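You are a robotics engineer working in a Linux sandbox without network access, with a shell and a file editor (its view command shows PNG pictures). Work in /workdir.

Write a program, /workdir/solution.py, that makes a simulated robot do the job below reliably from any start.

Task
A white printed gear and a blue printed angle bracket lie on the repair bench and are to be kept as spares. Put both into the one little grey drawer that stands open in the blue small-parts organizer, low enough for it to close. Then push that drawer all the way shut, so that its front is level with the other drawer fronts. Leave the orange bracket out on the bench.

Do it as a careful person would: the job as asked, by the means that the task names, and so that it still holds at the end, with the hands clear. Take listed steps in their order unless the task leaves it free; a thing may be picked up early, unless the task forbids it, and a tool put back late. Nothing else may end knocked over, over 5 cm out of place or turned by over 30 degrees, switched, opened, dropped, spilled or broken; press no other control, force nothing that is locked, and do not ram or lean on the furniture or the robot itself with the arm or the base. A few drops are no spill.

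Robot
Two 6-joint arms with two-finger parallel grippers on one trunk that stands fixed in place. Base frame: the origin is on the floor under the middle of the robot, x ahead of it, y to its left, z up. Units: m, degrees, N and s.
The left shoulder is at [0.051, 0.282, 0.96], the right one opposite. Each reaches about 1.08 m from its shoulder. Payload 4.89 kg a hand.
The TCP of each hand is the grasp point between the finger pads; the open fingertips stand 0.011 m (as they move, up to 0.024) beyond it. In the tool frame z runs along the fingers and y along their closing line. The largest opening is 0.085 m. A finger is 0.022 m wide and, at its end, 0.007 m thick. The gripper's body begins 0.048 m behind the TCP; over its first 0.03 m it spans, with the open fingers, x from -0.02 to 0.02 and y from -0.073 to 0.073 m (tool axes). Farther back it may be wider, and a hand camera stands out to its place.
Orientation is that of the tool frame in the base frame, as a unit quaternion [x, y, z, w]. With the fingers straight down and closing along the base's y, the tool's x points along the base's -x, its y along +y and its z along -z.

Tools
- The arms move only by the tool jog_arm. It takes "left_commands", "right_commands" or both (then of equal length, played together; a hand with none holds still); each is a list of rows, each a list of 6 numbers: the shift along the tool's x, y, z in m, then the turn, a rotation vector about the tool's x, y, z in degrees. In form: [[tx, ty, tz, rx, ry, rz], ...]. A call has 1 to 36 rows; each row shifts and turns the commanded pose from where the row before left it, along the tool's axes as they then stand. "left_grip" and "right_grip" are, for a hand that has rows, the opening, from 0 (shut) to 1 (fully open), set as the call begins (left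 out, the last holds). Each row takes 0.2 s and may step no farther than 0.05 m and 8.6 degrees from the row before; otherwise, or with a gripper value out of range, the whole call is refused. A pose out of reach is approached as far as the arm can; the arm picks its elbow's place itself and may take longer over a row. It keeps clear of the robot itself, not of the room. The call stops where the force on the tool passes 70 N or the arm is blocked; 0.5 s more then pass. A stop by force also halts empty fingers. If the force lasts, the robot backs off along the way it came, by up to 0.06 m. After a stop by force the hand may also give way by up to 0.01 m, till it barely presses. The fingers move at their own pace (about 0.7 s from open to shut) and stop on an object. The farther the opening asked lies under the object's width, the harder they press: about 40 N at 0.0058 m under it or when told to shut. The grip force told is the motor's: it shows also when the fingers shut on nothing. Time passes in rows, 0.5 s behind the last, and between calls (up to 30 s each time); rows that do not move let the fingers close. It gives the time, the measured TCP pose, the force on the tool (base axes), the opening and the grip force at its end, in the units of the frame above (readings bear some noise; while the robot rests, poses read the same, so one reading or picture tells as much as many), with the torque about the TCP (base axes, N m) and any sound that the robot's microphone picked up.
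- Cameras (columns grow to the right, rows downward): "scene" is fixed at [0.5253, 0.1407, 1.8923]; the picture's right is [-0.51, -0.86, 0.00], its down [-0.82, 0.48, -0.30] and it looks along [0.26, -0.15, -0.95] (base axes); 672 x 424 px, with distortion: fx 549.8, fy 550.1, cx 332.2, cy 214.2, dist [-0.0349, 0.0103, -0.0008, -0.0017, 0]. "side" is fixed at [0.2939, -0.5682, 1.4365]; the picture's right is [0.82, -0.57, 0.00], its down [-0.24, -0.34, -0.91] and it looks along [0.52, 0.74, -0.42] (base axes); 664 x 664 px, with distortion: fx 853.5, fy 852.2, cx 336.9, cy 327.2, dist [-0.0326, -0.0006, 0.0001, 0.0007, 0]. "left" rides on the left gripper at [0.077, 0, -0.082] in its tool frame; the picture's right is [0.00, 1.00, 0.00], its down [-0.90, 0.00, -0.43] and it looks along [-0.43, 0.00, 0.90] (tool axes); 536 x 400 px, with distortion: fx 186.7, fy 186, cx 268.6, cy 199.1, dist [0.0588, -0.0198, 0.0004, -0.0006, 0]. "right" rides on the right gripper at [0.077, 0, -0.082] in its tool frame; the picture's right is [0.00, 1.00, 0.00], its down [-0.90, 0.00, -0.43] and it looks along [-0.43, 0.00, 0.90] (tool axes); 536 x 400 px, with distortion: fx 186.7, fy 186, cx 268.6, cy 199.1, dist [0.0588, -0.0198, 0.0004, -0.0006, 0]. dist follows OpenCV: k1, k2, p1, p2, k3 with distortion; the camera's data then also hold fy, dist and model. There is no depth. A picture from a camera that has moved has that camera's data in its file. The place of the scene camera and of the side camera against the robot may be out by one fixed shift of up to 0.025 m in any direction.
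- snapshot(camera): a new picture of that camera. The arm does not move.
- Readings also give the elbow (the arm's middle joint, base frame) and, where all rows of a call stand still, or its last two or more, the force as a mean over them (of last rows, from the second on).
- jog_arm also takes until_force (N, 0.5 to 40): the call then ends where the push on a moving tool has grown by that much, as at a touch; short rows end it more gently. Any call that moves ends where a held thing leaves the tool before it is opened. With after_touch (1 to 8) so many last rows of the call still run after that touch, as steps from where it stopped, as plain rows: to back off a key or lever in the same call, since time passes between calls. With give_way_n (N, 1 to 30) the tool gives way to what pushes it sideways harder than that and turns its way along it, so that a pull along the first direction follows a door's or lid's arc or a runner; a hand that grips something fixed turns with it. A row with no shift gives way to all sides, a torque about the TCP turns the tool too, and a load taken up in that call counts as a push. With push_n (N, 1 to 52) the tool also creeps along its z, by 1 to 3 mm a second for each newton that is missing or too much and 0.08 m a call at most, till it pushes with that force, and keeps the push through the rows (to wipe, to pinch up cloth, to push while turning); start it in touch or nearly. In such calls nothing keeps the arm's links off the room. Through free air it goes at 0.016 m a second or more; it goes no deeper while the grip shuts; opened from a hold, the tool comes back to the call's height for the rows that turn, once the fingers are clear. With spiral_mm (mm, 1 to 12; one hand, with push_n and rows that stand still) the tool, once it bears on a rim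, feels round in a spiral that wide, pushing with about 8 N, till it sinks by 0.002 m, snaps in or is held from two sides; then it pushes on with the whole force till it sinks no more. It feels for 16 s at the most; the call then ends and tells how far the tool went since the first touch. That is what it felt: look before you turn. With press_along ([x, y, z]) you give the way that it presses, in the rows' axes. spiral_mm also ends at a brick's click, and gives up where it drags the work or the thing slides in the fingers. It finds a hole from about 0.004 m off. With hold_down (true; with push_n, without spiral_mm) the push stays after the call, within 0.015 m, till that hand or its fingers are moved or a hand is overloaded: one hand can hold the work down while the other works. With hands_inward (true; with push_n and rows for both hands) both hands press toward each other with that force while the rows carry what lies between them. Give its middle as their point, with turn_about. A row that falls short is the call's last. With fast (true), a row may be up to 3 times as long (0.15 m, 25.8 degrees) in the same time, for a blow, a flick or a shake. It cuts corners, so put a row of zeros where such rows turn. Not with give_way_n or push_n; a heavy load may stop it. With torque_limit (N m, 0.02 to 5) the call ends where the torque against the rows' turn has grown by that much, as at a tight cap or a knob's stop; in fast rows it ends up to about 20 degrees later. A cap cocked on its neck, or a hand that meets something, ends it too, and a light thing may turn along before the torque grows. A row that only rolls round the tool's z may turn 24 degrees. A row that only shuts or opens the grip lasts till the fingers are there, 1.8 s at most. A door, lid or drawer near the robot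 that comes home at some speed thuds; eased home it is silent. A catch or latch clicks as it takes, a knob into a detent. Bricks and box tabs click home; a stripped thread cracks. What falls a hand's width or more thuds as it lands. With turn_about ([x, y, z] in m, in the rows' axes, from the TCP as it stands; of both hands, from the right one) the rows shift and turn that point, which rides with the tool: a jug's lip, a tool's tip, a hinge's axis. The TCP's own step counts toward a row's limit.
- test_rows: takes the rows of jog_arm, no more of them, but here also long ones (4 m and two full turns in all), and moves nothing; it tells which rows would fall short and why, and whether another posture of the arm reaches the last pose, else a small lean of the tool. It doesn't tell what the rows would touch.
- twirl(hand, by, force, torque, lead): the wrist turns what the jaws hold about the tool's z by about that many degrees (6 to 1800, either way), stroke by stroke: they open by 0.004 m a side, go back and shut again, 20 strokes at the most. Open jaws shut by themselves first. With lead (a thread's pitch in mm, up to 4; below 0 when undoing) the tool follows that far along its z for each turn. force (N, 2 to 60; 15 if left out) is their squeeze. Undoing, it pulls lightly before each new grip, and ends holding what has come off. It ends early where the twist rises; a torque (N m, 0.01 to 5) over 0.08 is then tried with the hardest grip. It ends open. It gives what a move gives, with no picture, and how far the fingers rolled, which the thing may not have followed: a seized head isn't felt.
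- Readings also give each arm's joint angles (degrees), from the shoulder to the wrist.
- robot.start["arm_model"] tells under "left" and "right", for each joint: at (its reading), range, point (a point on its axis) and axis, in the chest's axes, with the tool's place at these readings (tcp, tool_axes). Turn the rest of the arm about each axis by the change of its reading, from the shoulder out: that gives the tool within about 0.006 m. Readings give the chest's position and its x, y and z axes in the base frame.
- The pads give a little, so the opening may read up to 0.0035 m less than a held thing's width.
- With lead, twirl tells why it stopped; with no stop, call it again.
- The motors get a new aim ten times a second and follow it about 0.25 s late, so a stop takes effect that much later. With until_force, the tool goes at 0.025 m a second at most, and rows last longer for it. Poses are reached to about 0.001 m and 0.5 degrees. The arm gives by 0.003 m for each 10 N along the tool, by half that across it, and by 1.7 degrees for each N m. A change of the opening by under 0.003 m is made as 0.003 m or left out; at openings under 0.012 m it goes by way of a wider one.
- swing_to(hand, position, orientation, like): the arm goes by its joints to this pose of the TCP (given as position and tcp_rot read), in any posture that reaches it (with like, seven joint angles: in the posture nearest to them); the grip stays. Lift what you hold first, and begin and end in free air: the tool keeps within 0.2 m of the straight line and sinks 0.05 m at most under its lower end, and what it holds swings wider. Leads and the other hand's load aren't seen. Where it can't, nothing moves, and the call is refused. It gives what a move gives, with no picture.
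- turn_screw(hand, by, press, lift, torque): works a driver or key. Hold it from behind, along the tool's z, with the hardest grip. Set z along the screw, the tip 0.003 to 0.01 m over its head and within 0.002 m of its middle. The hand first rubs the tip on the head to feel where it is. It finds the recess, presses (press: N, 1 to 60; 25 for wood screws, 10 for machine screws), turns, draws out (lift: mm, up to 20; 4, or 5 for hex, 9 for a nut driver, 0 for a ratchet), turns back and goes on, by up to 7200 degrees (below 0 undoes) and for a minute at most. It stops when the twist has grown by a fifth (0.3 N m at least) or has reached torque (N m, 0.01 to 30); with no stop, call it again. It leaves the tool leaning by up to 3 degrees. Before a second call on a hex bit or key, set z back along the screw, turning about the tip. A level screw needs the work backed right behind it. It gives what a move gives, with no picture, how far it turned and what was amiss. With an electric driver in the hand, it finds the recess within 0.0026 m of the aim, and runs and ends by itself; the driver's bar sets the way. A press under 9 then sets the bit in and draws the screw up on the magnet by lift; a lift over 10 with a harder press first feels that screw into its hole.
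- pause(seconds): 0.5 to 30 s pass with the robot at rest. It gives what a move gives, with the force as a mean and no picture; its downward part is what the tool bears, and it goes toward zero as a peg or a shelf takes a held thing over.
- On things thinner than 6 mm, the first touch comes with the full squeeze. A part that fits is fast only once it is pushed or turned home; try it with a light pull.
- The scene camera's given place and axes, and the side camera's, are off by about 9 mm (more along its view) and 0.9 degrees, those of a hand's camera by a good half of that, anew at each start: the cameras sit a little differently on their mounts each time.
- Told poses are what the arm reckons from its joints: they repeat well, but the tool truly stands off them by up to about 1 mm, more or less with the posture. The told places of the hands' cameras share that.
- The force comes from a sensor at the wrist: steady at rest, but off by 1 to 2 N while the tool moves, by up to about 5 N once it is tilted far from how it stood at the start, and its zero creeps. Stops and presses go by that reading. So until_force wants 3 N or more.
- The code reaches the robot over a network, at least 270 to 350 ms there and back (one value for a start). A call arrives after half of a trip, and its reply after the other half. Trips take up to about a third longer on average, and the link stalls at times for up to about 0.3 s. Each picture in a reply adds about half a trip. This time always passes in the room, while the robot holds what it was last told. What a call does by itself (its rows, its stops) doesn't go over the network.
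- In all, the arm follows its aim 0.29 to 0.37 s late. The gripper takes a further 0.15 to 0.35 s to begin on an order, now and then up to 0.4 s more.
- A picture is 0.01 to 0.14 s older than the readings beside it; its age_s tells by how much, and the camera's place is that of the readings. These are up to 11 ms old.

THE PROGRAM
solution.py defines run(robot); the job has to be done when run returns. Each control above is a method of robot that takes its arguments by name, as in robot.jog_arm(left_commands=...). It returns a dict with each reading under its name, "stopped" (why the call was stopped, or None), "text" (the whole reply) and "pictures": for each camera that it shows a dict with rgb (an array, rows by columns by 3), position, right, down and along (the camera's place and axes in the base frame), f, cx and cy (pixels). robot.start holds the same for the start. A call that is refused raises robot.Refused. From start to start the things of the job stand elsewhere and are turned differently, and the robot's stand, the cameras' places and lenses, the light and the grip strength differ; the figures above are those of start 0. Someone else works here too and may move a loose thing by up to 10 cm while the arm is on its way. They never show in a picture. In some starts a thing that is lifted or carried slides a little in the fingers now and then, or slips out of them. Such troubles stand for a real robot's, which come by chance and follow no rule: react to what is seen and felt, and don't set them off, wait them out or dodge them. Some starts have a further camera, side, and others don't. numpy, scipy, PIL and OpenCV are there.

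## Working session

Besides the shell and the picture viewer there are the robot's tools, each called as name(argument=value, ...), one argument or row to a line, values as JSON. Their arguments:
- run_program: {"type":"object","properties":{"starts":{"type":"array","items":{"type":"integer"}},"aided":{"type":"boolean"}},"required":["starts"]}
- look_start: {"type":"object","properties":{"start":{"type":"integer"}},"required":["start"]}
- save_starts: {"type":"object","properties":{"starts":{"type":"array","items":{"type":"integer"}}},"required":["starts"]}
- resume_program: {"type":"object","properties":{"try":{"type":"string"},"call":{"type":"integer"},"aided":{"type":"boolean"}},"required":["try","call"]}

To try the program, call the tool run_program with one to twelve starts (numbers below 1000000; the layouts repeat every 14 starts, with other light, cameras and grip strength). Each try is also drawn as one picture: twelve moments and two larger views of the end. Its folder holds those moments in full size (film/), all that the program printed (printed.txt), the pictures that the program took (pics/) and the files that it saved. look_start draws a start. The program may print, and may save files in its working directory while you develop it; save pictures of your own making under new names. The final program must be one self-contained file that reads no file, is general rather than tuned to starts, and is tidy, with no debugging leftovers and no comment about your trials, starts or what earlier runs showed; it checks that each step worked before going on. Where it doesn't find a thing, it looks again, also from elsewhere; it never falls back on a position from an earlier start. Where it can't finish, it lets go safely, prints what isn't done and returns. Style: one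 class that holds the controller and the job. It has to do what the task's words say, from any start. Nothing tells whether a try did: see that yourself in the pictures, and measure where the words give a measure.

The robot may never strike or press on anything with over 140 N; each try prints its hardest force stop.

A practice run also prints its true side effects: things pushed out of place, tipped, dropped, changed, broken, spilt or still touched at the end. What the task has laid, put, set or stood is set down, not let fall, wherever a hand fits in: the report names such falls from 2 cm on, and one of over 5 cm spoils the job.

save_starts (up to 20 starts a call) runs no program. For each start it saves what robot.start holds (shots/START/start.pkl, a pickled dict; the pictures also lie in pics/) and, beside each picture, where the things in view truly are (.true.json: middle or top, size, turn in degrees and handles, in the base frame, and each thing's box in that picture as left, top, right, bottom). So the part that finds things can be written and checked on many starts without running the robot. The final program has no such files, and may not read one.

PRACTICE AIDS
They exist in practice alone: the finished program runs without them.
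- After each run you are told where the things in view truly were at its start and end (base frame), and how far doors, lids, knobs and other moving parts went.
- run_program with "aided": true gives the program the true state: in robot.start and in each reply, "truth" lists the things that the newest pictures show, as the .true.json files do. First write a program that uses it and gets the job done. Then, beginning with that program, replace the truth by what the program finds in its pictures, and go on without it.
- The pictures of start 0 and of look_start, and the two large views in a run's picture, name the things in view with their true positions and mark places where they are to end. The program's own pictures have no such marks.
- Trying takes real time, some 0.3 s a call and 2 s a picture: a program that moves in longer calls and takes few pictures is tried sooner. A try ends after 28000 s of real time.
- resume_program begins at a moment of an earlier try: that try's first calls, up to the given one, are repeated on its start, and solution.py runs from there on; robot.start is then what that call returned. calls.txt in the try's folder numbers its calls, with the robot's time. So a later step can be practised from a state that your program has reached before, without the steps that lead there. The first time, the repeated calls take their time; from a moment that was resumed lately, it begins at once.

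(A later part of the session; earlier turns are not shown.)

```bash
cd /workdir && ls && sed -n 1,420p main.py
```

```text
aided_core.py
aided_tail.py
core.py
crop.py
data.py
dev.py
main.py
mont.py
pics
plan_test.py
runs
see.py
shots
show.sh
solution.py
start0
summ.py
t1.py
t10.py
t11.py
t12.py
t2.py
t3.py
t4.py
t5.py
t6.py
t7.py
t8.py
t9.py
v
"""Put the white gear and the blue bracket into the open drawer of the organizer, then shut it.

A hand pose is (x, y, z, yaw, tilt): the TCP, the heading of the fingers and their lean from straight down
toward that heading. The closing line stays level. The drawer is (x, y, z, yaw, out): a frame on the bench under
the middle of its front, with x into the organizer and z up, and how far it stands out.
"""
import functools
import heapq
import itertools
from types import SimpleNamespace

import cv2
import numpy as np
from scipy import ndimage
from scipy.optimize import least_squares
from scipy.spatial.transform import Rotation

HANDS = ("left", "right")
FULL_OPENING = 0.085
BENCH, CLUTTER = 0.9, 0.085

# The drawer, its handle and the case of the organizer.
HALF_WIDTH, WALL, DEPTH, BOTTOM, FLOOR, RIM, OPEN = 0.0655, 0.003, 0.16, 0.0053, 0.008, 0.0655, 0.13
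BAR_OUT, BAR_HEIGHT, BAR_HALF, BAR_RADIUS, POST_SIDE, POST_RADIUS = 0.024, 0.027, 0.0335, 0.004, 0.0234, 0.003
ROW, COLUMN, CASE_TOP, CASE_SIDE, CASE_DEPTH = 0.07, 0.136, 0.215, 0.071, 0.2

# The gear and the bracket.
GEAR_RADIUS, GEAR_DISC, HUB_RADIUS, GEAR_HEIGHT, TEETH = 0.0248, 0.008, 0.009, 0.018, 16
LENGTH, WIDTH, HEIGHT, PLATE, UPRIGHT, FILLET = 0.06, 0.04, 0.036, 0.016, 0.008, 0.003

# How far a fit may move the case (x, y, z, yaw), the drawer in it, and a hand camera on its mount (shift, turn).
CASE_DOUBT, SLIDE_DOUBT = np.array([0.1, 0.1, 0.0002, 10]), 0.02
MOUNT_DOUBT = np.array([0.003, 0.003, 0.006, 0.005, 0.005, 0.005])


def turn(axis, degrees):
    return Rotation.from_euler(axis, degrees, degrees=True).as_matrix()


def wrap(degrees):
    return (degrees + 180.0) % 360.0 - 180.0


def heading(vector):
    return np.degrees(np.arctan2(vector[..., 1], vector[..., 0]))


def apart(a, b):
    """Level distance."""
    return np.linalg.norm(np.asarray(a)[..., :2] - np.asarray(b)[..., :2], axis=-1)


def ramp(values, zero, one):
    return np.clip((values - zero) / (one - zero), 0, 1)


def lack(values, wanted, unit):
    """A cost that grows as the values fall short of what is wanted."""
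    return (np.maximum(0, wanted - values) / unit) ** 2


def grid(*axes):
    return np.stack(np.meshgrid(*axes, indexing="ij"), -1).reshape(-1, len(axes)).astype(float)


def ring(radius, z, count):
    angle = np.linspace(0, 2 * np.pi, count, endpoint=False)
    return np.stack([radius * np.cos(angle), radius * np.sin(angle), np.full(count, z)], 1)


def box_skin(low, high, step):
    """Points on the surface of a box."""
    points = grid(*[np.linspace(a, b, max(2, int(np.ceil((b - a) / step)) + 1)) for a, b in zip(low, high)])
    return points[(np.isclose(points, low) | np.isclose(points, high)).any(1)]


def ranked(costs, examine, limit=1500):
    """Yields (total cost, index, details), cheapest first; examine(index) gives the further cost and the details."""
    ready = []
    for index in np.argsort(costs)[:min(limit, np.isfinite(costs).sum())]:
        while ready and ready[0][0] <= costs[index]:
            yield heapq.heappop(ready)
        extra, details = examine(index)
        if np.isfinite(extra):
            heapq.heappush(ready, (costs[index] + extra, index, details))
    while ready:
        yield heapq.heappop(ready)


def tool_axes(poses):
    """Rotation matrices of hand poses, the tool's axes as columns."""
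    yaw, tilt = np.radians(poses[..., 3]), np.radians(poses[..., 4])
    y = np.stack([-np.sin(yaw), np.cos(yaw), 0 * yaw], -1)
    z = np.stack([np.cos(yaw) * np.sin(tilt), np.sin(yaw) * np.sin(tilt), -np.cos(tilt)], -1)
    return np.stack([np.cross(y, z), y, z], -1)


def carried(poses, points):
    """Where points given in the tool frame are at these hand poses."""
    return points @ np.swapaxes(tool_axes(poses), -1, -2) + poses[..., None, :3]


def tip_reach(opening):
    """How far the fingertips stand beyond the TCP."""
    return np.sqrt(0.0575 ** 2 - (opening / 2 - 0.0055) ** 2) - 0.0335


@functools.lru_cache(None)
def hand_skin(opening):
    """Points on the gripper, its camera and the wrist, in the tool frame."""
    w, tip = opening / 2, tip_reach(opening)
    coupler = np.linspace([w + 0.033, tip - 0.049], [0.062 + 0.09 * w, -0.064 - 0.54 * w], 9)
    finger = np.vstack([
        box_skin((-0.011, w, tip - 0.037), (0.011, w + 0.0075, tip), 0.008),
        box_skin((-0.011, w + 0.013, tip - 0.037), (0.011, w + 0.014, tip - 0.005), 0.008),
        box_skin((-0.0135, w + 0.014, tip - 0.049), (0.0135, w + 0.027, tip - 0.04), 0.009),
        [(x, y, z) for x in (-0.0135, -0.005, 0.005, 0.0135) for y, z in coupler],
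        [(x, y, z) for x in (-0.0195, 0.0195) for y, z in np.linspace([w + 0.013, tip - 0.052], [0.02, -0.085], 9)]])
    camera = box_skin((-0.013,) * 3, (0.013,) * 3, 0.013) @ turn("y", -25).T + (0.083, 0, -0.095)
    stalk = np.linspace((0.037, 0, -0.111), (0.072, 0, -0.095), 5)
    body = [ring(0.039, z, 16) for z in np.arange(-0.09, -0.24, -0.018)]
    side_box = box_skin((-0.053, -0.018, -0.123), (-0.038, 0.018, -0.079), 0.012)
    return np.vstack([finger, finger * (1, -1, 1), camera, stalk, side_box, *body])


def resting(corners, axes, grips):
    """A way to lie, with its grips: (point, closing axis, width, height of the fingertips over the ground, cost)."""
    up = axes[2]
    foot = (corners @ up).min()
    return SimpleNamespace(axes=axes, foot=foot, grips=[
        (point + up * (foot + height - up @ point), np.array(axis), width, cost)
        for point, axis, width, height, cost in grips])


def gear_model():
    """A toothed disc with a hub on top."""
    skin = np.vstack([ring(GEAR_RADIUS, 0, 32), ring(GEAR_RADIUS, GEAR_DISC, 32), ring(HUB_RADIUS, GEAR_HEIGHT, 16)])
    around = ring(1, 0, 24)[:12]
    rests = [resting(skin, np.eye(3), [((0, 0, 0), a, 2 * HUB_RADIUS, GEAR_DISC + 0.0015, 0) for a in around]),
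             resting(skin, turn("x", 180), [((0, 0, 0), a, 2 * GEAR_RADIUS - 0.001, 0.009, 0) for a in around])]
    return SimpleNamespace(name="gear", colour="grey", corners=skin, skin=skin, inner=ring(0.017, GEAR_DISC, 24),
                           centre=np.array([0, 0, 0.0055]), rests=rests, tilt_scale=20)


def bracket_model():
    """A plate along x with an upright wall at its +x end."""
    def skin(inset, step):
        plate = np.array([(-LENGTH / 2, -WIDTH / 2, 0), (LENGTH / 2, WIDTH / 2, PLATE)])
        wall = np.array([(LENGTH / 2 - UPRIGHT, -WIDTH / 2, 0), (LENGTH / 2, WIDTH / 2, HEIGHT)])
        return np.vstack([box_skin(low + inset, high - inset, step) for low, high in (plate, wall)])

    x, y, z = np.eye(3)
    corners, wall_x = skin(0, 1), (LENGTH - UPRIGHT) / 2
    upright = [((wall_x, side, 0), x, UPRIGHT, PLATE + 0.0025, 0) for side in (-0.006, 0, 0.006)]
    on_side = [((wall_x, 0, HEIGHT - 0.005), x, UPRIGHT, 0.02, 0.5), ((-0.005, 0, PLATE / 2), z, PLATE, 0.018, 0)]
    slope = np.degrees(np.arctan2(HEIGHT - PLATE, LENGTH - UPRIGHT))
    rests = [resting(corners, np.eye(3), upright + [((0.018, 0, 0), y, WIDTH, 0.008, 3)]),
             resting(corners, turn("x", 90), on_side),
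             resting(corners, turn("x", -90), on_side),
             resting(corners, turn("y", 180 + slope), [((along, 0, PLATE / 2), y, WIDTH, 0.012, 0) for along in (0.005, 0.015)]),
             resting(corners, turn("y", 90), [((0, 0, PLATE / 2), z, PLATE, 0.04, 0)])]
    return SimpleNamespace(name="bracket", colour="blue", corners=corners, skin=skin(0, 0.008), core=skin(FILLET, 1),
                           inner=skin(FILLET, 0.008), centre=np.array([0.0034, 0, 0.0103]), rests=rests, tilt_scale=50)


GEAR, BRACKET = gear_model(), bracket_model()


def placed(thing, part="skin"):
    """Points of a thing's model where the thing is."""
    return getattr(thing.model, part) @ thing.axes.T + thing.origin


def middle_of(thing):
    return thing.axes @ thing.model.centre + thing.origin


def in_hand(thing, pose):
    """The thing in the tool frame of a hand at this pose."""
    axes = tool_axes(pose)
    return SimpleNamespace(model=thing.model, axes=axes.T @ thing.axes, origin=axes.T @ (thing.origin - pose[:3]))


def settling(model, axes):
    """For a thing let go in these orientations: its lean from the nearest low way to lie, and how far it then sinks."""
    up = axes[..., 2, :]
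    low = [rest for rest in model.rests if np.ptp(model.corners @ rest.axes[2]) < RIM - FLOOR - 0.01]
    lean = np.array([np.degrees(np.arccos(np.clip(up @ rest.axes[2], -1, 1))) for rest in low])
    height = np.array([model.centre @ rest.axes[2] - rest.foot for rest in low])
    return lean.min(0), up @ model.centre - (up @ model.corners.T).min(-1) - height[lean.argmin(0)]


def slid(drawer, out):
    """The drawer in the same case, standing out by this much."""
    yaw, shift = np.radians(drawer[3]), drawer[4] - out
    return np.array([drawer[0] + shift * np.cos(yaw), drawer[1] + shift * np.sin(yaw), drawer[2], drawer[3], out])


def sample(image, pixels):
    """The image's values at these pixel positions, 0 outside it."""
    flat = pixels.reshape(-1, 2)
    padded = np.zeros(((len(flat) // 1024 + 1) * 1024, 2), np.float32)
    padded[:len(flat)] = flat
    values = cv2.remap(image, padded.reshape(-1, 1024, 2), None, cv2.INTER_LINEAR)
    return values.reshape(-1, *image.shape[2:])[:len(flat)].reshape(pixels.shape[:-1] + image.shape[2:])


def wide_parts(mask, width, margin):
    """The parts of a mask that are at least this many pixels wide, grown by a margin."""
    core = cv2.erode(mask.astype(np.uint8), np.ones((width, width), np.uint8))
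    return cv2.dilate(core, np.ones((width + 2 * margin,) * 2, np.uint8)).astype(np.float32)


def make_view(camera, picture):
    """A picture with its camera's data, soft masks of the colours that matter, and what the black gripper leaves clear."""
    rgb = picture["rgb"].astype(np.float32)
    red, green, blue = np.moveaxis(np.log(cv2.GaussianBlur(rgb, (0, 0), 0.7) + 6), -1, 0)
    cyan, deep, lit = green - red, blue - green, ramp(blue, 3.3, 3.7)
    return SimpleNamespace(
        camera=camera, rgb=rgb, shade=np.log(rgb[..., 0] + 20), position=np.array(picture["position"]),
        axes=np.array([picture["right"], picture["down"], picture["along"]]).T,
        focus=np.array([picture["f"], picture.get("fy", picture["f"])]), centre=np.array([picture["cx"], picture["cy"]]),
        dist=np.array(picture.get("dist", np.zeros(5))), clear=1 - wide_parts(rgb.max(2) < 60, 15, 12),
        grey=ramp(cyan, 0.19, 0.11) * ramp(cyan, -0.3, -0.2) * ramp(green, 4.0, 4.4),
        mat=ramp(cyan, 0.11, 0.19) * ramp(cyan, 0.55, 0.42) * ramp(deep, 0.24, 0.16) * lit,
        case=ramp(cyan, 0.36, 0.48) * ramp(deep, 0.08, 0.15) * ramp(deep, 0.48, 0.38) * lit,
        blue=ramp(deep, 0.26, 0.44) * ramp(cyan, -0.2, -0.05) * lit)


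# Points round the open drawer, in its frame, with the colour that is to be seen there and a weight.
PATCHES = [("grey", 1.5, grid((0.005, 0.03, 0.055, 0.08), (-0.055, -0.02, 0.02, 0.055), (RIM - 0.008,))),
           ("mat", 0.8, grid((-0.09, -0.05), (-0.06, 0, 0.06), (0.01,))),
           ("mat", 0.8, grid((-0.02, 0.02, 0.06), (-0.115, -0.088, 0.088, 0.115), (0.035,))),
           ("mat", 0.4, grid((0.07,), np.linspace(0.15, 0.45, 6), (0,))),
           ("grey", 0.6, grid((OPEN,), np.linspace(-0.052, 0.46, 12), (0.085, 0.19))),
           ("case", 1.0, grid((OPEN + 0.012, OPEN + 0.05), np.linspace(-0.06, 0.45, 12), (CASE_TOP,))),
           ("case", 0.5, grid((OPEN + 0.03, OPEN + 0.09, OPEN + 0.15), (-0.06, -0.02), (CASE_TOP,))),
           ("case", -0.7, grid((OPEN - 0.016,), np.linspace(-0.06, 0.45, 12), (CASE_TOP,)))]


class SparesJob:
    def __init__(self, robot):
        self.robot = robot
        self.state = robot.start
        self.fixed_cameras = [camera for camera in ("scene", "side") if camera in robot.start["pictures"]]
        self.mounts = {camera: np.zeros(6) for camera in (*self.fixed_cameras, *HANDS)}
        self.arms = {hand: self.measure_arm(hand) for hand in HANDS}
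        self.calibrated = set()
        self.hand = None
        self.holding = False
        self.drawer = None
        self.clutter = None
        self.failed_grasps = []
        self.stowed = {}

    # ------------------------------------------------------------------ arm geometry

    def measure_arm(self, hand):
        model = {key: np.array(value) for key, value in self.robot.start["arm_model"][hand].items()}
        point, across = model["point"], model["axis"][1]
        in_plane = point - np.outer(point @ across, across)
        position, axes = self.tcp(hand)
        view = make_view(hand, self.robot.start["pictures"][hand])
        return SimpleNamespace(
            base=point[0] + self.robot.start["chest position"], offset=(point[5] - point[0]) @ across,
            upper=np.linalg.norm(in_plane[3] - in_plane[1]), fore=np.linalg.norm(in_plane[4] - in_plane[3]),
            wrist=abs((point[6] - point[5]) @ model["axis"][5]), tool=(model["tcp"] - point[5]) @ model["tool_axes"][2],
            limits=model["range"], camera_place=axes.T @ (view.position - position), camera_axes=axes.T @ view.axes)

    def strain(self, hand, poses):
        """0 for a comfortable arm posture, growing toward the joints' ends, infinite out of reach."""
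        arm = self.arms[hand]
        axes = tool_axes(poses)
        wrist = poses[..., :3] - arm.tool * axes[..., 2] - arm.base
        radius = np.maximum(np.hypot(wrist[..., 0], wrist[..., 1]), abs(arm.offset))
        azimuth = np.radians(heading(wrist)) - np.arcsin(arm.offset / radius)
        ahead = np.stack([np.cos(azimuth), np.sin(azimuth), 0 * azimuth], -1)
        link = np.cross(axes[..., 2], np.cross((0, 0, 1), ahead))
        link /= np.linalg.norm(link, axis=-1, keepdims=True)
        wrist = wrist - arm.wrist * link
        out = (wrist * ahead).sum(-1)
        cosine = (out ** 2 + wrist[..., 2] ** 2 - arm.upper ** 2 - arm.fore ** 2) / (2 * arm.upper * arm.fore)
        elbow = np.degrees(np.arccos(np.clip(cosine, -1, 1)))
        roll = np.degrees(np.arccos(np.clip(-(link * axes[..., 0]).sum(-1), -1, 1)))
        possible = ((elbow > 12) & (elbow < arm.limits[3, 1] - 8) & (roll < arm.limits[6, 1] - 10) & (out > 0.08)
                    & (wrist[..., 2] + arm.base[2] > BENCH + 0.12))
        return np.where(possible, lack(elbow, 30, 12) + lack(140, elbow, 12) + (roll / 150) ** 4, np.inf)

    def bearing(self, hand, point):
        """The heading in which the arm stretches to reach this point."""
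        arm = self.arms[hand]
        away = np.asarray(point)[:2] - arm.base[:2]
        return heading(away) - np.degrees(np.arcsin(np.clip(arm.offset / np.linalg.norm(away), -1, 1)))

    def unwound(self, hand, pose):
        """The pose with its yaw taken the way round that the wrist can turn."""
        bearing = self.bearing(hand, pose[:3] - self.arms[hand].tool * tool_axes(pose)[:, 2])
        return np.array([*pose[:3], bearing + wrap(pose[3] - bearing), pose[4]])

    def nearest_first(self, point):
        return sorted(HANDS, key=lambda hand: apart(self.arms[hand].base, point))

    # ------------------------------------------------------------------ moving

    def tcp(self, hand):
        return np.array(self.state[f"{hand}_position"]), Rotation.from_quat(self.state[f"{hand}_tcp_rot"]).as_matrix()

    def pose(self):
        position, axes = self.tcp(self.hand)
        yaw = heading(axes[:, 1]) - 90
        return np.array([*position, yaw, np.degrees(np.arctan2(axes[:, 2] @ turn("z", yaw)[:, 0], -axes[2, 2]))])

    def width(self):
        return self.state[f"{self.hand}_width"]

    def short_of(self, pose):
        return np.linalg.norm(self.pose()[:3] - pose[:3])

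    def route(self, stations, step):
        """Poses from the present one through the stations, straight but for a bow round the arm's own base."""
        poses, base = [self.pose()], self.arms[self.hand].base
        for station in stations:
            start, end = self.unwound(self.hand, poses[-1]), self.unwound(self.hand, np.asarray(station, float))
            change = end - start
            count = int(max(1, np.ceil(np.linalg.norm(change[:3]) / step), np.ceil(np.hypot(*change[3:]) / 7.5)))
            leg = start + np.outer(np.arange(1, count + 1) / count, change)
            widen = np.maximum(1, min(0.35, apart(start, base), apart(end, base)) / apart(leg, base))
            leg[:, :2] = base[:2] + (leg[:, :2] - base[:2]) * widen[:, None]
            poses.extend(leg)
        return np.array(poses[1:])

    def jog(self, rows, opening=None, **options):
        if opening is not None:
            options[f"{self.hand}_grip"] = float(np.clip(opening / FULL_OPENING, 0, 1))
        self.state = self.robot.jog_arm(**{f"{self.hand}_commands": rows + [[0.0] * 6]}, **options)
        if self.holding and (self.width() < 0.003 or "left the tool" in (self.state["stopped"] or "")):
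            self.holding = False

    def move(self, *stations, step=0.04, **options):
        """Go through the stations; True if the hand got to the last one."""
        poses = self.route(stations, step)
        for first in range(0, len(poses), 35):
            position, axes = self.tcp(self.hand)
            rows = []
            for pose in poses[first:first + 35]:
                shift = axes.T @ (pose[:3] - position)
                spin = Rotation.from_matrix(axes.T @ tool_axes(pose)).as_rotvec(degrees=True)
                shift *= min(1, 0.049 / max(np.linalg.norm(shift), 1e-9))
                spin *= min(1, 8.5 / max(np.linalg.norm(spin), 1e-9))
                rows.append([*map(float, shift), *map(float, spin)])
                position, axes = position + axes @ shift, axes @ Rotation.from_rotvec(spin, degrees=True).as_matrix()
            self.jog(rows, **options)
            if self.state["stopped"]:
                return False
        return self.short_of(poses[-1]) < 0.004

    def grip(self, opening):
        self.jog([[0.0] * 6], opening)

    def ease(self, goal):
        """Go gently to the goal, slowing near it, but only as far as a touch. Returns how far short that is."""
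        held = self.holding
        if self.short_of(goal) > 0.02:
            start, end = self.unwound(self.hand, self.pose()), self.unwound(self.hand, goal)
            self.move(end + (start - end) * 0.014 / self.short_of(goal), step=0.005, until_force=5)
        if self.holding == held:
            self.move(goal, step=0.0015, until_force=3.5)
        return self.short_of(goal)

    def travel(self, goal, held=None, opening=None):
        """Go to a pose in free air, keeping off the organizer and above what lies on the bench."""
        if self.drawer is None:
            return self.move(goal, opening=opening)
        start = self.pose()
        skin = hand_skin(FULL_OPENING if held is None else round(self.width(), 3))
        skin = skin if held is None else np.vstack([skin, placed(held)])
        ends = carried(np.array([start, goal]), skin)
        wanted_gap = min(0.02, 0.9 * self.furniture_gap(ends).min())
        wanted_height = min(BENCH + CLUTTER + 0.005, ends[..., 2].min())

        def cost(stations):
            path = self.route(stations, 0.012)
            points = carried(path, skin)
            return (10 * np.linalg.norm(np.diff([start, *stations], axis=0)[:, :3], axis=1).sum()
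                    + lack(self.furniture_gap(points).min(), wanted_gap, 0.002)
                    + lack(points[..., 2].min(), wanted_height, 0.004) + 8 * np.isinf(self.strain(self.hand, path)).any())

        ways = [[goal]]
        for back, up in ((0, 0.02), (0.03, 0), (0.06, 0.015), (0.11, 0.015), (0.17, 0.03), (0.06, 0.08), (0, 0.15)):
            aside = np.array([*turn("z", self.drawer[3]) @ (-back, 0, up), 0, 0])
            ways += [[goal + aside, goal], [start + aside, goal], [start + aside, goal + aside, goal]]
        return self.move(*min(ways, key=cost), step=0.04 if held is None else 0.03, opening=opening)

    def park(self, hand):
        self.hand = hand
        base = self.arms[hand].base
        rest = np.array([base[0] + 0.4, base[1], BENCH + 0.33, 0, 0])
        if self.short_of(rest) > 0.03:
            self.travel(rest, opening=FULL_OPENING)

    def use(self, hand):
        """Work with this hand from now on, with the other one out of its way."""
        if hand != self.hand:
            self.park(HANDS[1 - HANDS.index(hand)])
            self.hand = hand
        if self.calibrated and hand not in self.calibrated:
            self.calibrated.add(hand)
            self.fit_drawer(self.look_round_drawer(), mount=True)

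    # ------------------------------------------------------------------ clearance

    def to_drawer(self, points):
        return (points - self.drawer[:3]) @ turn("z", self.drawer[3])

    def from_drawer(self, places):
        """Points or hand poses given in the drawer's frame, in the base frame."""
        places = np.array(places, float)
        places[..., :3] = places[..., :3] @ turn("z", self.drawer[3]).T + self.drawer[:3]
        places[..., 3:4] += self.drawer[3]
        return places
```

```bash
cd /workdir && sed -n 420,780p main.py
```

```text
        return places

    def in_drawer(self, point, margin=0.0):
        x, y, _ = self.to_drawer(np.asarray(point))
        return -margin < x < DEPTH and abs(y) < HALF_WIDTH + margin

    def ground(self, point):
        """The height of what a thing at this place would lie on."""
        return self.drawer[2] + FLOOR * self.in_drawer(point)

    def furniture_gap(self, points):
        """Distance of points from the drawer's walls, the organizer and the handles."""
        out, far_side, handle = self.drawer[4], 3.5 * COLUMN, BAR_OUT + BAR_RADIUS
        boxes = [((0, -HALF_WIDTH, 0), (WALL, HALF_WIDTH, RIM)),
                 ((0, -HALF_WIDTH, 0), (out, WALL - HALF_WIDTH, RIM)),
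                 ((0, HALF_WIDTH - WALL, 0), (out, HALF_WIDTH, RIM)),
                 ((-handle, -BAR_HALF, 0), (0, BAR_HALF, BAR_HEIGHT + BAR_RADIUS)),
                 ((out, -CASE_SIDE, RIM), (out + CASE_DEPTH, far_side, CASE_TOP)),
                 ((out, -CASE_SIDE, 0), (out + CASE_DEPTH, -HALF_WIDTH, RIM)),
                 ((out - handle, HALF_WIDTH, 0), (out + CASE_DEPTH, far_side, RIM))]
        boxes += [((out - handle, -BAR_HALF, BAR_HEIGHT + row * ROW - BAR_RADIUS),
                   (out, far_side, BAR_HEIGHT + row * ROW + BAR_RADIUS)) for row in (1, 2)]
        local = np.moveaxis(self.to_drawer(points).astype(np.float32), -1, 0).copy()
        nearest = np.inf
        for low, high in np.float32(boxes):
            nearest = np.minimum(nearest, sum(np.maximum(0, np.maximum(a - c, c - b)) ** 2 for c, a, b in zip(local, low, high)))
        return np.sqrt(nearest)

    def hidden(self, points, eye):
        """Whether the drawer or the organizer stands between these points and an eye."""
        return self.furniture_gap(np.linspace(points, np.broadcast_to(eye, points.shape), 100)).min(0) < 0.0015

    def clutter_gap(self, points):
        """Distance of points from whatever else may lie round the thing that was last looked at; negative within it."""
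        if self.clutter is None:
            return np.ones(points.shape[:-1])
        index = np.moveaxis((points - self.clutter.corner) / self.clutter.cell, -1, 0)
        return ndimage.map_coordinates(self.clutter.distance, index, order=1, cval=1.0)

    def map_clutter(self, views, thing):
        """Carve away the space through which some view shows bare bench, the floor or the thing itself."""
        cell, shape = 0.004, (101, 101, 28)
        corner = np.array([*thing.origin[:2] - 0.2, self.drawer[2]])
        points = corner + cell * grid(*map(np.arange, shape))
        height = points[:, 2] - corner[2]
        filled, bench = (height > 0.006) & (height < CLUTTER), 0
        for view in views:
            green = view.rgb[..., 1]
            mat = view.mat > 0.4
            bare = wide_parts(mat & (green > 0.45 * np.median(np.r_[green[mat], 100])), 5, 0)
            outline = cv2.convexHull(self.project(view, placed(thing, "corners")).round().astype(np.int32))
            cv2.polylines(cv2.fillConvexPoly(bare, outline, 1), [outline], True, 1, 7)
            bench = np.maximum(bench, sample(bare, self.project(view, points[height == 0])))
            bare = np.maximum(bare, wide_parts(view.grey > 0.3, 45, 6))
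            filled[filled] = sample(bare, self.project(view, points[filled])) < 0.5
        filled = ndimage.binary_opening(filled.reshape(shape), np.ones((2, 2, 2)))
        distance = ndimage.distance_transform_edt(~filled) - ndimage.distance_transform_edt(filled)
        room = ndimage.distance_transform_edt(np.pad(bench.reshape(shape[:2]) > 0.5, 1))[1:-1, 1:-1]
        self.clutter = SimpleNamespace(corner=corner, cell=cell, distance=cell * distance if filled.any() else distance + 1,
                                       free_spots=points[height == 0].reshape(*shape[:2], 3)[::5, ::5][cell * room[::5, ::5] > 0.055])

    # ------------------------------------------------------------------ cameras

    def snapshot(self, camera):
        return make_view(camera, self.robot.snapshot(camera=camera)["pictures"][camera])

    def eye(self, view, mount=None):
        """The camera's place and axes, corrected for how it sits on its mount."""
        mount = self.mounts[view.camera] if mount is None else mount
        return view.position + view.axes @ mount[:3], view.axes @ Rotation.from_rotvec(mount[3:]).as_matrix()

    def project(self, view, points, mount=None):
        position, axes = self.eye(view, mount)
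        x, y, z = np.moveaxis((points - position) @ axes, -1, 0)
        x, y = x / np.maximum(z, 1e-4), y / np.maximum(z, 1e-4)
        k1, k2, p1, p2, k3 = view.dist
        r2 = np.minimum(x * x + y * y, ((view.centre / view.focus) ** 2).sum())
        gain = 1 + r2 * (k1 + r2 * (k2 + r2 * k3)) + 2 * (p1 * np.clip(y, -2, 2) + p2 * np.clip(x, -2, 2))
        return np.clip(np.stack([x * gain + p2 * r2, y * gain + p1 * r2], -1) * view.focus + view.centre, -3e3, 3e3)

    def plan_view(self, view, image, middle, half, cell):
        """The image laid onto the level square round this middle, and the places of its cells."""
        steps = cell * np.arange(-round(half / cell), round(half / cell) + 1)
        places = (grid(steps, steps, (0,)) + middle).reshape(len(steps), len(steps), 3)
        return sample(image, self.project(view, places)), places

    def viewpoint(self, target, eye, margin):
        """The hand pose whose camera sees the target well and is as near to the wanted eye as can be."""
        arm, bearing = self.arms[self.hand], self.bearing(self.hand, target)
        options = grid(np.arange(-0.5, 0.11, 0.025), (-0.04, 0, 0.04), (0, 0.03, 0.07, 0.13),
                       np.arange(-160, 161, 16), np.arange(-30, 41, 10))
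        eyes = eye + options[:, :3] @ turn("z", bearing).T
        poses = np.c_[eyes, options[:, 3:] + (bearing, 0)]
        axes = tool_axes(poses)
        sight = np.einsum("ni,nij->nj", target - eyes, axes) @ arm.camera_axes
        across, down = sight[:, :2].T / np.maximum(sight[:, 2], 1e-3)
        poses[:, :3] -= axes @ arm.camera_place
        cost = ((options[:, :3] ** 2).sum(1) / 0.04 ** 2 + (across / 0.3) ** 2 + ((down + 0.2) / 0.35) ** 2
                + (poses[:, 4] / 25) ** 2 + ((poses[:, 3] - self.unwound(self.hand, self.pose())[3]) / 150) ** 2
                + self.strain(self.hand, poses))
        usable = np.isfinite(cost) & (down > -0.75) & (down < 0.1) & (np.abs(across) < 0.8)
        skin = hand_skin(FULL_OPENING)
        points = carried(poses[usable], skin[::11])
        usable[usable] = (self.furniture_gap(points).min(1) > margin) & (points[..., 2].min(1) > BENCH + CLUTTER + 0.008)

        def examine(index):
            if self.furniture_gap(carried(poses[index], skin)).min() < margin:
                return np.inf, None
            return 8 * self.hidden(target + ring(0.02, 0, 8), eyes[index]).mean(), poses[index]

        return next(ranked(np.where(usable, cost, np.inf), examine, 600), (None,))[-1]

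    def look(self, target, eye, margin=0.018):
        """A picture of the target from the working hand."""
        pose = self.viewpoint(target, eye, margin)
        if pose is not None:
            self.travel(pose, opening=FULL_OPENING)
        return self.snapshot(self.hand)

    # ------------------------------------------------------------------ seeing the drawer

    def likeness(self, views, places):
        """How well the organizer with its open drawer, standing at these places (x, y, yaw), explains the views."""
        cos, sin = np.cos(np.radians(places[:, 2:])), np.sin(np.radians(places[:, 2:]))
        score = np.zeros(len(places))
        for colour, weight, local in PATCHES:
            x, y, z = local.T
            points = np.stack([places[:, :1] + cos * x - sin * y, places[:, 1:2] + sin * x + cos * y, BENCH + z + 0 * cos], -1)
            for view in views:
                score += weight * sample(getattr(view, colour), self.project(view, points)).mean(1)
        return score / len(views)

    def likeliest_near(self, views, place, shift, spin):
        for shrink in (1, 0.6, 0.36, 0.2):
            places = place + grid(*[np.linspace(-shrink, shrink, 7)] * 3) * (shift, shift, spin)
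            scores = self.likeness(views, places)
            place = places[scores > scores.max() - 0.02].mean(0)
        return place

    def spot_drawer(self, views):
        """The likeliest place (x, y, yaw) of the drawer, judged by colours alone."""
        spots = grid(np.arange(-1.0, 1.3, 0.02), np.arange(-1.5, 1.5, 0.02), (BENCH + RIM,))
        spots = spots[np.min([apart(spots, arm.base) for arm in self.arms.values()], 0) < 1.2]
        promise = sum(sample(view.grey, self.project(view, spots[:, None] + ring(0.035, 0, 8))).mean(1)
                      * np.minimum(sample(view.mat, self.project(view, spots[:, None] + ring(0.11, -0.03, 16))).mean(1), 0.5)
                      for view in views)
        spots = spots[np.argsort(-promise)[:500], :2]
        places = np.vstack([np.c_[spots - 0.045 * turn("z", yaw)[:2, 0], np.full(len(spots), yaw)] for yaw in range(0, 360, 8)])
        return self.likeliest_near(views, places[self.likeness(views, places).argmax()], 0.025, 8)

    def organizer_edges(self, view):
        """Rows of visible edge points in the drawer's frame: place, direction, the way to the paler side,
        whether the edge stays with the case, and whether it shows by colour rather than by brightness."""
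        eye, out = self.to_drawer(self.eye(view)[0]), self.drawer[4]
        x, y, z = np.eye(3)
        edges = []

        def add(start, way, length, pale, in_case, step, by_colour=False):
            for point in start + np.outer(np.arange(step / 2, length, step), way):
                edges.append([*point, *way, *pale, in_case, by_colour])

        def add_rod(start, way, length, radius, in_case):
            side = np.cross(way, start + way * length / 2 + in_case * out * x - eye)
            side /= np.linalg.norm(side)
            for pale in (side, -side):
                add(start + radius * pale, way, length, pale, in_case, 0.005)

        for column, row in itertools.product(range(3), range(3)):
            front, in_case = column * COLUMN * y + row * ROW * z, column + row > 0
            add_rod(front + (-BAR_OUT, 0.002 - BAR_HALF, BAR_HEIGHT), y, 2 * BAR_HALF - 0.004, BAR_RADIUS, in_case)
            for sign, level in ((-1, BOTTOM), (1, RIM)):
                if in_case:
                    add(front + (0, sign * HALF_WIDTH, BOTTOM), z, RIM - BOTTOM, -sign * y, True, 0.008)
                    add(front + (0, -HALF_WIDTH, level), y, 2 * HALF_WIDTH, -sign * z, True, 0.016)
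                else:
                    add_rod(front + (-0.016, sign * POST_SIDE, BAR_HEIGHT), x, 0.014, POST_RADIUS, False)
        front_seen = eye[0] < 0
        add((0, -HALF_WIDTH, BOTTOM if front_seen else RIM), y, 2 * HALF_WIDTH, x, False, 0.004, True)
        for sign in (-1, 1):
            side_seen = sign * eye[1] > HALF_WIDTH
            add((0, sign * HALF_WIDTH, BOTTOM if side_seen else RIM), x, out - 0.03, -sign * y, False, 0.004, True)
            if side_seen != front_seen:
                add((0, sign * HALF_WIDTH, BOTTOM), z, RIM - BOTTOM, x if side_seen else -sign * y, False, 0.004, True)
        edges = np.array(edges)
        points = edges[:, :3] + np.outer(edges[:, 9] * out, x)
        sight = points[:, None] + np.linspace(0.02, 0.6, 30)[:, None] * (eye - points)[:, None]
        behind = ((sight > (0, -HALF_WIDTH, 0)) & (sight < (out, HALF_WIDTH, RIM))).all(-1).any(1)
        return edges[~(behind & (edges[:, 9] > 0))]

    def edge_pixels(self, view, edges, drawer, mount=None, shift=0.0):
        points = edges[:, :3] + np.outer(edges[:, 9], (drawer[4], 0, 0)) + shift
        return self.project(view, points @ turn("z", drawer[3]).T + drawer[:3], mount)

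    def match_edges(self, view, spread):
        """The edge points in the clear, their normals in the picture, where along these it has such an edge, and how surely."""
        edges = self.organizer_edges(view)
        pixels = self.edge_pixels(view, edges, self.drawer)
        along, pale = (self.edge_pixels(view, edges, self.drawer, shift=0.001 * edges[:, i:i + 3]) - pixels for i in (3, 6))
        normal = along[:, ::-1] * (1, -1) / np.maximum(np.linalg.norm(along, axis=1, keepdims=True), 1e-9)
        normal *= np.sign((normal * pale).sum(1, keepdims=True))
        offsets = np.arange(-2.5 * spread - 2, 2.5 * spread + 2.1, 0.5)
        strip = pixels[:, None] + offsets[:, None] * normal[:, None]
        red, green, _ = np.moveaxis(sample(view.rgb, strip), -1, 0)
        profile = np.where(edges[:, 10:] > 0, 3 * (red - 0.82 * green), red)
        slope = 2 * ndimage.gaussian_filter1d(profile, 1.4, axis=1, order=1, mode="nearest")
        step = np.maximum(slope, 0) ** 2 * sample(view.clear, strip)
        weight = step / (60 + ndimage.maximum_filter1d(step, 13, axis=1)) * np.exp(-0.5 * (offsets / spread) ** 2)
        total = weight.sum(1)
        found = (pixels * normal).sum(1) + weight @ offsets / (total + 1e-9)
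        use = sample(view.clear, pixels) > 0.9
        return edges[use], normal[use], found[use], (total / (total + 0.5))[use]

    def fit_drawer(self, views, case=False, mount=False):
        """Fit how far the drawer is out to the edges in the working hand's views, and with that the case and the
        camera's mount if asked. The fit is kept only if it meets most edges; returns the share that it meets."""
        before = self.drawer, self.mounts[self.hand]
        expected = np.r_[slid(self.drawer, 0)[:2], BENCH, self.drawer[3:], np.zeros(6) if mount else before[1]]
        doubt = np.r_[CASE_DOUBT, SLIDE_DOUBT, MOUNT_DOUBT]
        free = np.array([case] * 4 + [True] + [mount] * 6)
        values = np.r_[slid(self.drawer, 0)[:4], self.drawer[4], before[1]]

        def misses(guess, matches):
            values[free] = guess
            drawer = slid(np.r_[values[:4], 0], values[4])
            return np.concatenate([((values - expected) / doubt)[free]] + [
                ((self.edge_pixels(view, edges, drawer, values[5:]) * normal).sum(1) - found) * sure
                for view, (edges, normal, found, sure) in zip(views, matches)])

        for spread in np.repeat((8, 5, 3, 2, 1.2) if case or mount else (4, 2, 1.2), 4):
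            matches = [self.match_edges(view, spread) for view in views]
            values[free] = least_squares(misses, values[free], args=(matches,), x_scale=doubt[free], loss="soft_l1",
                                         f_scale=spread / 2, max_nfev=3).x
            self.drawer, self.mounts[self.hand] = slid(np.r_[values[:4], 0], values[4]), values[5:].copy()
        met = np.concatenate([sure > 0.6 for *_, sure in matches])
        own = np.concatenate([edges[:, 9] == 0 for edges, *_ in matches])
        share = min(met[part].sum() / max(part.sum(), 30) for part in (own, ~own))
        if share < 0.7:
            self.drawer, self.mounts[self.hand] = before
        return share

    def look_round_drawer(self):
        return [self.look(self.from_drawer((0.03, 0, RIM + 0.003)), self.from_drawer(eye), 0.03)
                for eye in ((-0.1, -0.13, 0.19), (-0.1, 0, 0.2), (-0.1, 0.13, 0.19))]

    def drawer_guesses(self):
        """Places of the drawer, from ever wider looks round."""
        first = {camera: make_view(camera, picture) for camera, picture in self.robot.start["pictures"].items()}
        yield self.spot_drawer([first["scene"]])
        for hand in HANDS:
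            self.park(hand)
        fixed = [self.snapshot(camera) for camera in self.fixed_cameras]
        yield self.spot_drawer(fixed[:1])
        yield self.spot_drawer(fixed + [first[hand] for hand in HANDS])
        for hand, swing in itertools.product(HANDS, (-25, 25, 75)):
            self.use(hand)
            base = self.arms[hand].base
            yaw = swing * np.sign(base[1])
            self.move([*base[:2] + 0.55 * turn("z", yaw)[:2, 0], BENCH + 0.33, yaw, 25])
            yield self.spot_drawer([self.snapshot(hand)])

    def find_drawer(self):
        """Find the open drawer and measure it closely, and on it how the nearer hand's camera sits."""
        for guess in self.drawer_guesses():
            self.use(self.nearest_first(guess)[0])
            self.drawer = np.array([*guess[:2], BENCH, guess[2], OPEN])
            overview = self.look(self.from_drawer((0.05, 0, RIM + 0.003)), self.from_drawer((-0.14, 0, 0.31)), 0.07)
            for x, y in self.likeliest_near([overview], guess, 0.05, 2)[:2] + 0.02 * grid(*[(0, -1, 1)] * 2):
                self.drawer = np.array([x, y, BENCH, guess[2], OPEN])
                if self.fit_drawer([overview], case=True, mount=True) > 0.8:
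                    if self.fit_drawer([overview, *self.look_round_drawer()], case=True, mount=True) > 0.75:
                        self.calibrated.add(self.hand)
                        return
                    self.park(self.hand)
                    break
            self.drawer, self.mounts[self.hand] = None, np.zeros(6)
        raise RuntimeError("the open drawer was not found")

    # ------------------------------------------------------------------ seeing the things

    def blobs(self, model, view, middle, half):
        """Places on the bench where the view shows a patch of the thing's colour and size, the likeliest first."""
        inner, outer = (0.018, 0.034) if model is GEAR else (0.014, 0.062)
        level = np.array([*middle[:2], BENCH + 0.012])
        colour, places = self.plan_view(view, getattr(view, model.colour), level, half + outer, 0.003)
        mat = self.plan_view(view, view.mat, level, half + outer, 0.003)[0]
        radius = np.hypot(*np.mgrid[-23:24, -23:24]) * 0.003
        core, rim = (mask / mask.sum() for mask in (radius < inner, np.abs(radius - outer) < 0.004))
        score = cv2.filter2D(colour, -1, core - rim) - 0.6 * ramp(cv2.filter2D(mat, -1, rim), 0.6, 0)
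        score[apart(places, middle) > half] = 0
        found = []
        while score.max() > 0.45 and len(found) < 8:
            labels = ndimage.label(score > 0.7 * score.max())[0]
            patch = labels == labels.ravel()[score.argmax()]
            place = places[patch].mean(0)
            found.append((score.max() - 0.4 * apart(place, middle), place))
            score[patch | (apart(places, place) < 0.045)] = 0
        return [place for _, place in sorted(found, key=lambda blob: -blob[0]) if not self.in_drawer(place)]

    def gear_signs(self, view, middle, half):
        """For each place of a level square: how clearly the view shows a ring of teeth round it, and a bore in it."""
        shade, pale = (self.plan_view(view, image, middle, half + 0.028, 0.001)[0] for image in (view.shade, view.grey))
        x, y = np.mgrid[-28:29, -28:29] * 0.001
        band = np.exp(-0.5 * ((np.hypot(x, y) - GEAR_RADIUS + 0.0025) / 0.0016) ** 2)
        band /= band.sum()
        detail = shade - cv2.GaussianBlur(shade, (0, 0), 3)
        wave = np.hypot(*[cv2.filter2D(detail, -1, band * part(TEETH * np.arctan2(y, x))) for part in (np.cos, np.sin)])
        teeth = wave / np.sqrt(np.maximum(cv2.filter2D(detail ** 2, -1, band), 0) + 0.02 ** 2)
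        bore = cv2.GaussianBlur(shade, (0, 0), 3.5) - cv2.GaussianBlur(shade, (0, 0), 1.3)
        return (np.array([teeth, bore]) * ramp(cv2.blur(pale, (25, 25)), 0.2, 0.5))[:, 28:-28, 28:-28]

    def fit_gear(self, views, near, half):
        """The gear as these views show it, or None. The bore lies above the teeth unless the gear is upside down."""
        levels = [np.array([*near[:2], BENCH + z]) for z in np.arange(0.002, 0.058, 0.002)]
        signs = np.array([[self.gear_signs(view, level, half) for level in levels] for view in views])
        teeth, bore, hub = signs[:, :, 0], signs[:, :, 1], round((GEAR_HEIGHT - GEAR_DISC) / 0.002)
        scores = np.array([teeth[:, :-hub] + bore[:, hub:], teeth[:, hub:] + bore[:, hub:]]).mean(1)
        scores = ndimage.gaussian_filter(scores, (0, 0.7, 0.7, 0.7), mode="nearest")
        rest, level, i, j = np.unravel_index(scores.argmax(), scores.shape)
        if np.sort(teeth[:, level + rest * hub, i, j])[-2] < 0.2 or np.sort(bore[:, level + hub, i, j])[-2] < 0.15:
            return None
        foot = levels[level + hub] + (0.001 * i - half, 0.001 * j - half, -GEAR_HEIGHT)
        if foot[2] - self.ground(foot) < 0.005:
            foot[2] = self.ground(foot)
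        rest = GEAR.rests[rest]
        return SimpleNamespace(model=GEAR, rest=rest, axes=rest.axes, origin=foot - (0, 0, rest.foot))

    def blue_outline(self, view, middle, half, ways):
        """The eye, how far the blue patch reaches each way on the level of the middle, and which ends are seen freely."""
        blue, places = self.plan_view(view, view.blue, middle, half, 0.0007)
        labels = ndimage.label(blue > 0.45)[0]
        sizes = np.bincount(labels.ravel(), minlength=2)[1:]
        if sizes.max() < 600:
            return None
        places = places[labels == 1 + sizes.argmax()]
        reach = places @ ways.T
        eye, beyond = self.eye(view)[0], places[reach.argmax(0)] + 0.003 * ways
        return eye, reach.max(0), (sample(view.clear, self.project(view, beyond)) > 0.9) & ~self.hidden(beyond, eye)

    def fit_bracket(self, views, near, half):
        """The bracket whose outlines fit these views best, or None."""
        middle, ways = np.array([*near[:2], BENCH + 0.022]), ring(1, 0, 24)
        outlines = [outline for view in views if (outline := self.blue_outline(view, middle, half + 0.05, ways))]
        if len(outlines) < 2:
            return None
        eyes, reach, free = map(np.array, zip(*outlines))
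        centre = 2 * (reach @ ways).mean(0) / len(ways)
        ground = self.ground(centre)

        def lying(values, rest):
            axes = Rotation.from_rotvec([*values[4:], 0]).as_matrix() @ turn("z", np.degrees(values[3])) @ rest.axes
            return SimpleNamespace(model=BRACKET, rest=rest, axes=axes, origin=values[:3] - (0, 0, (BRACKET.corners @ axes[2]).min()))

        def misses(values, rest):
            rays = placed(lying(values, rest), "core") - eyes[:, None]
            scale = (middle[2] - eyes[:, None, 2:]) / rays[..., 2:]
            miss = ((eyes[:, None] + rays * scale) @ ways.T + FILLET * scale).max(1) - reach
            return np.r_[np.where(free, miss, np.minimum(miss, 0)).ravel(), values[2] - ground, values[4:] / 30] / 0.001

        fit, rest = min(((least_squares(misses, [*centre[:2], ground, yaw, 0, 0], args=(rest,), loss="soft_l1", max_nfev=15,
                                        x_scale=[0.01] * 3 + [0.3] * 3), rest)
                         for rest in BRACKET.rests for yaw in np.radians(np.arange(0, 360, 60))), key=lambda pair: pair[0].cost)
```

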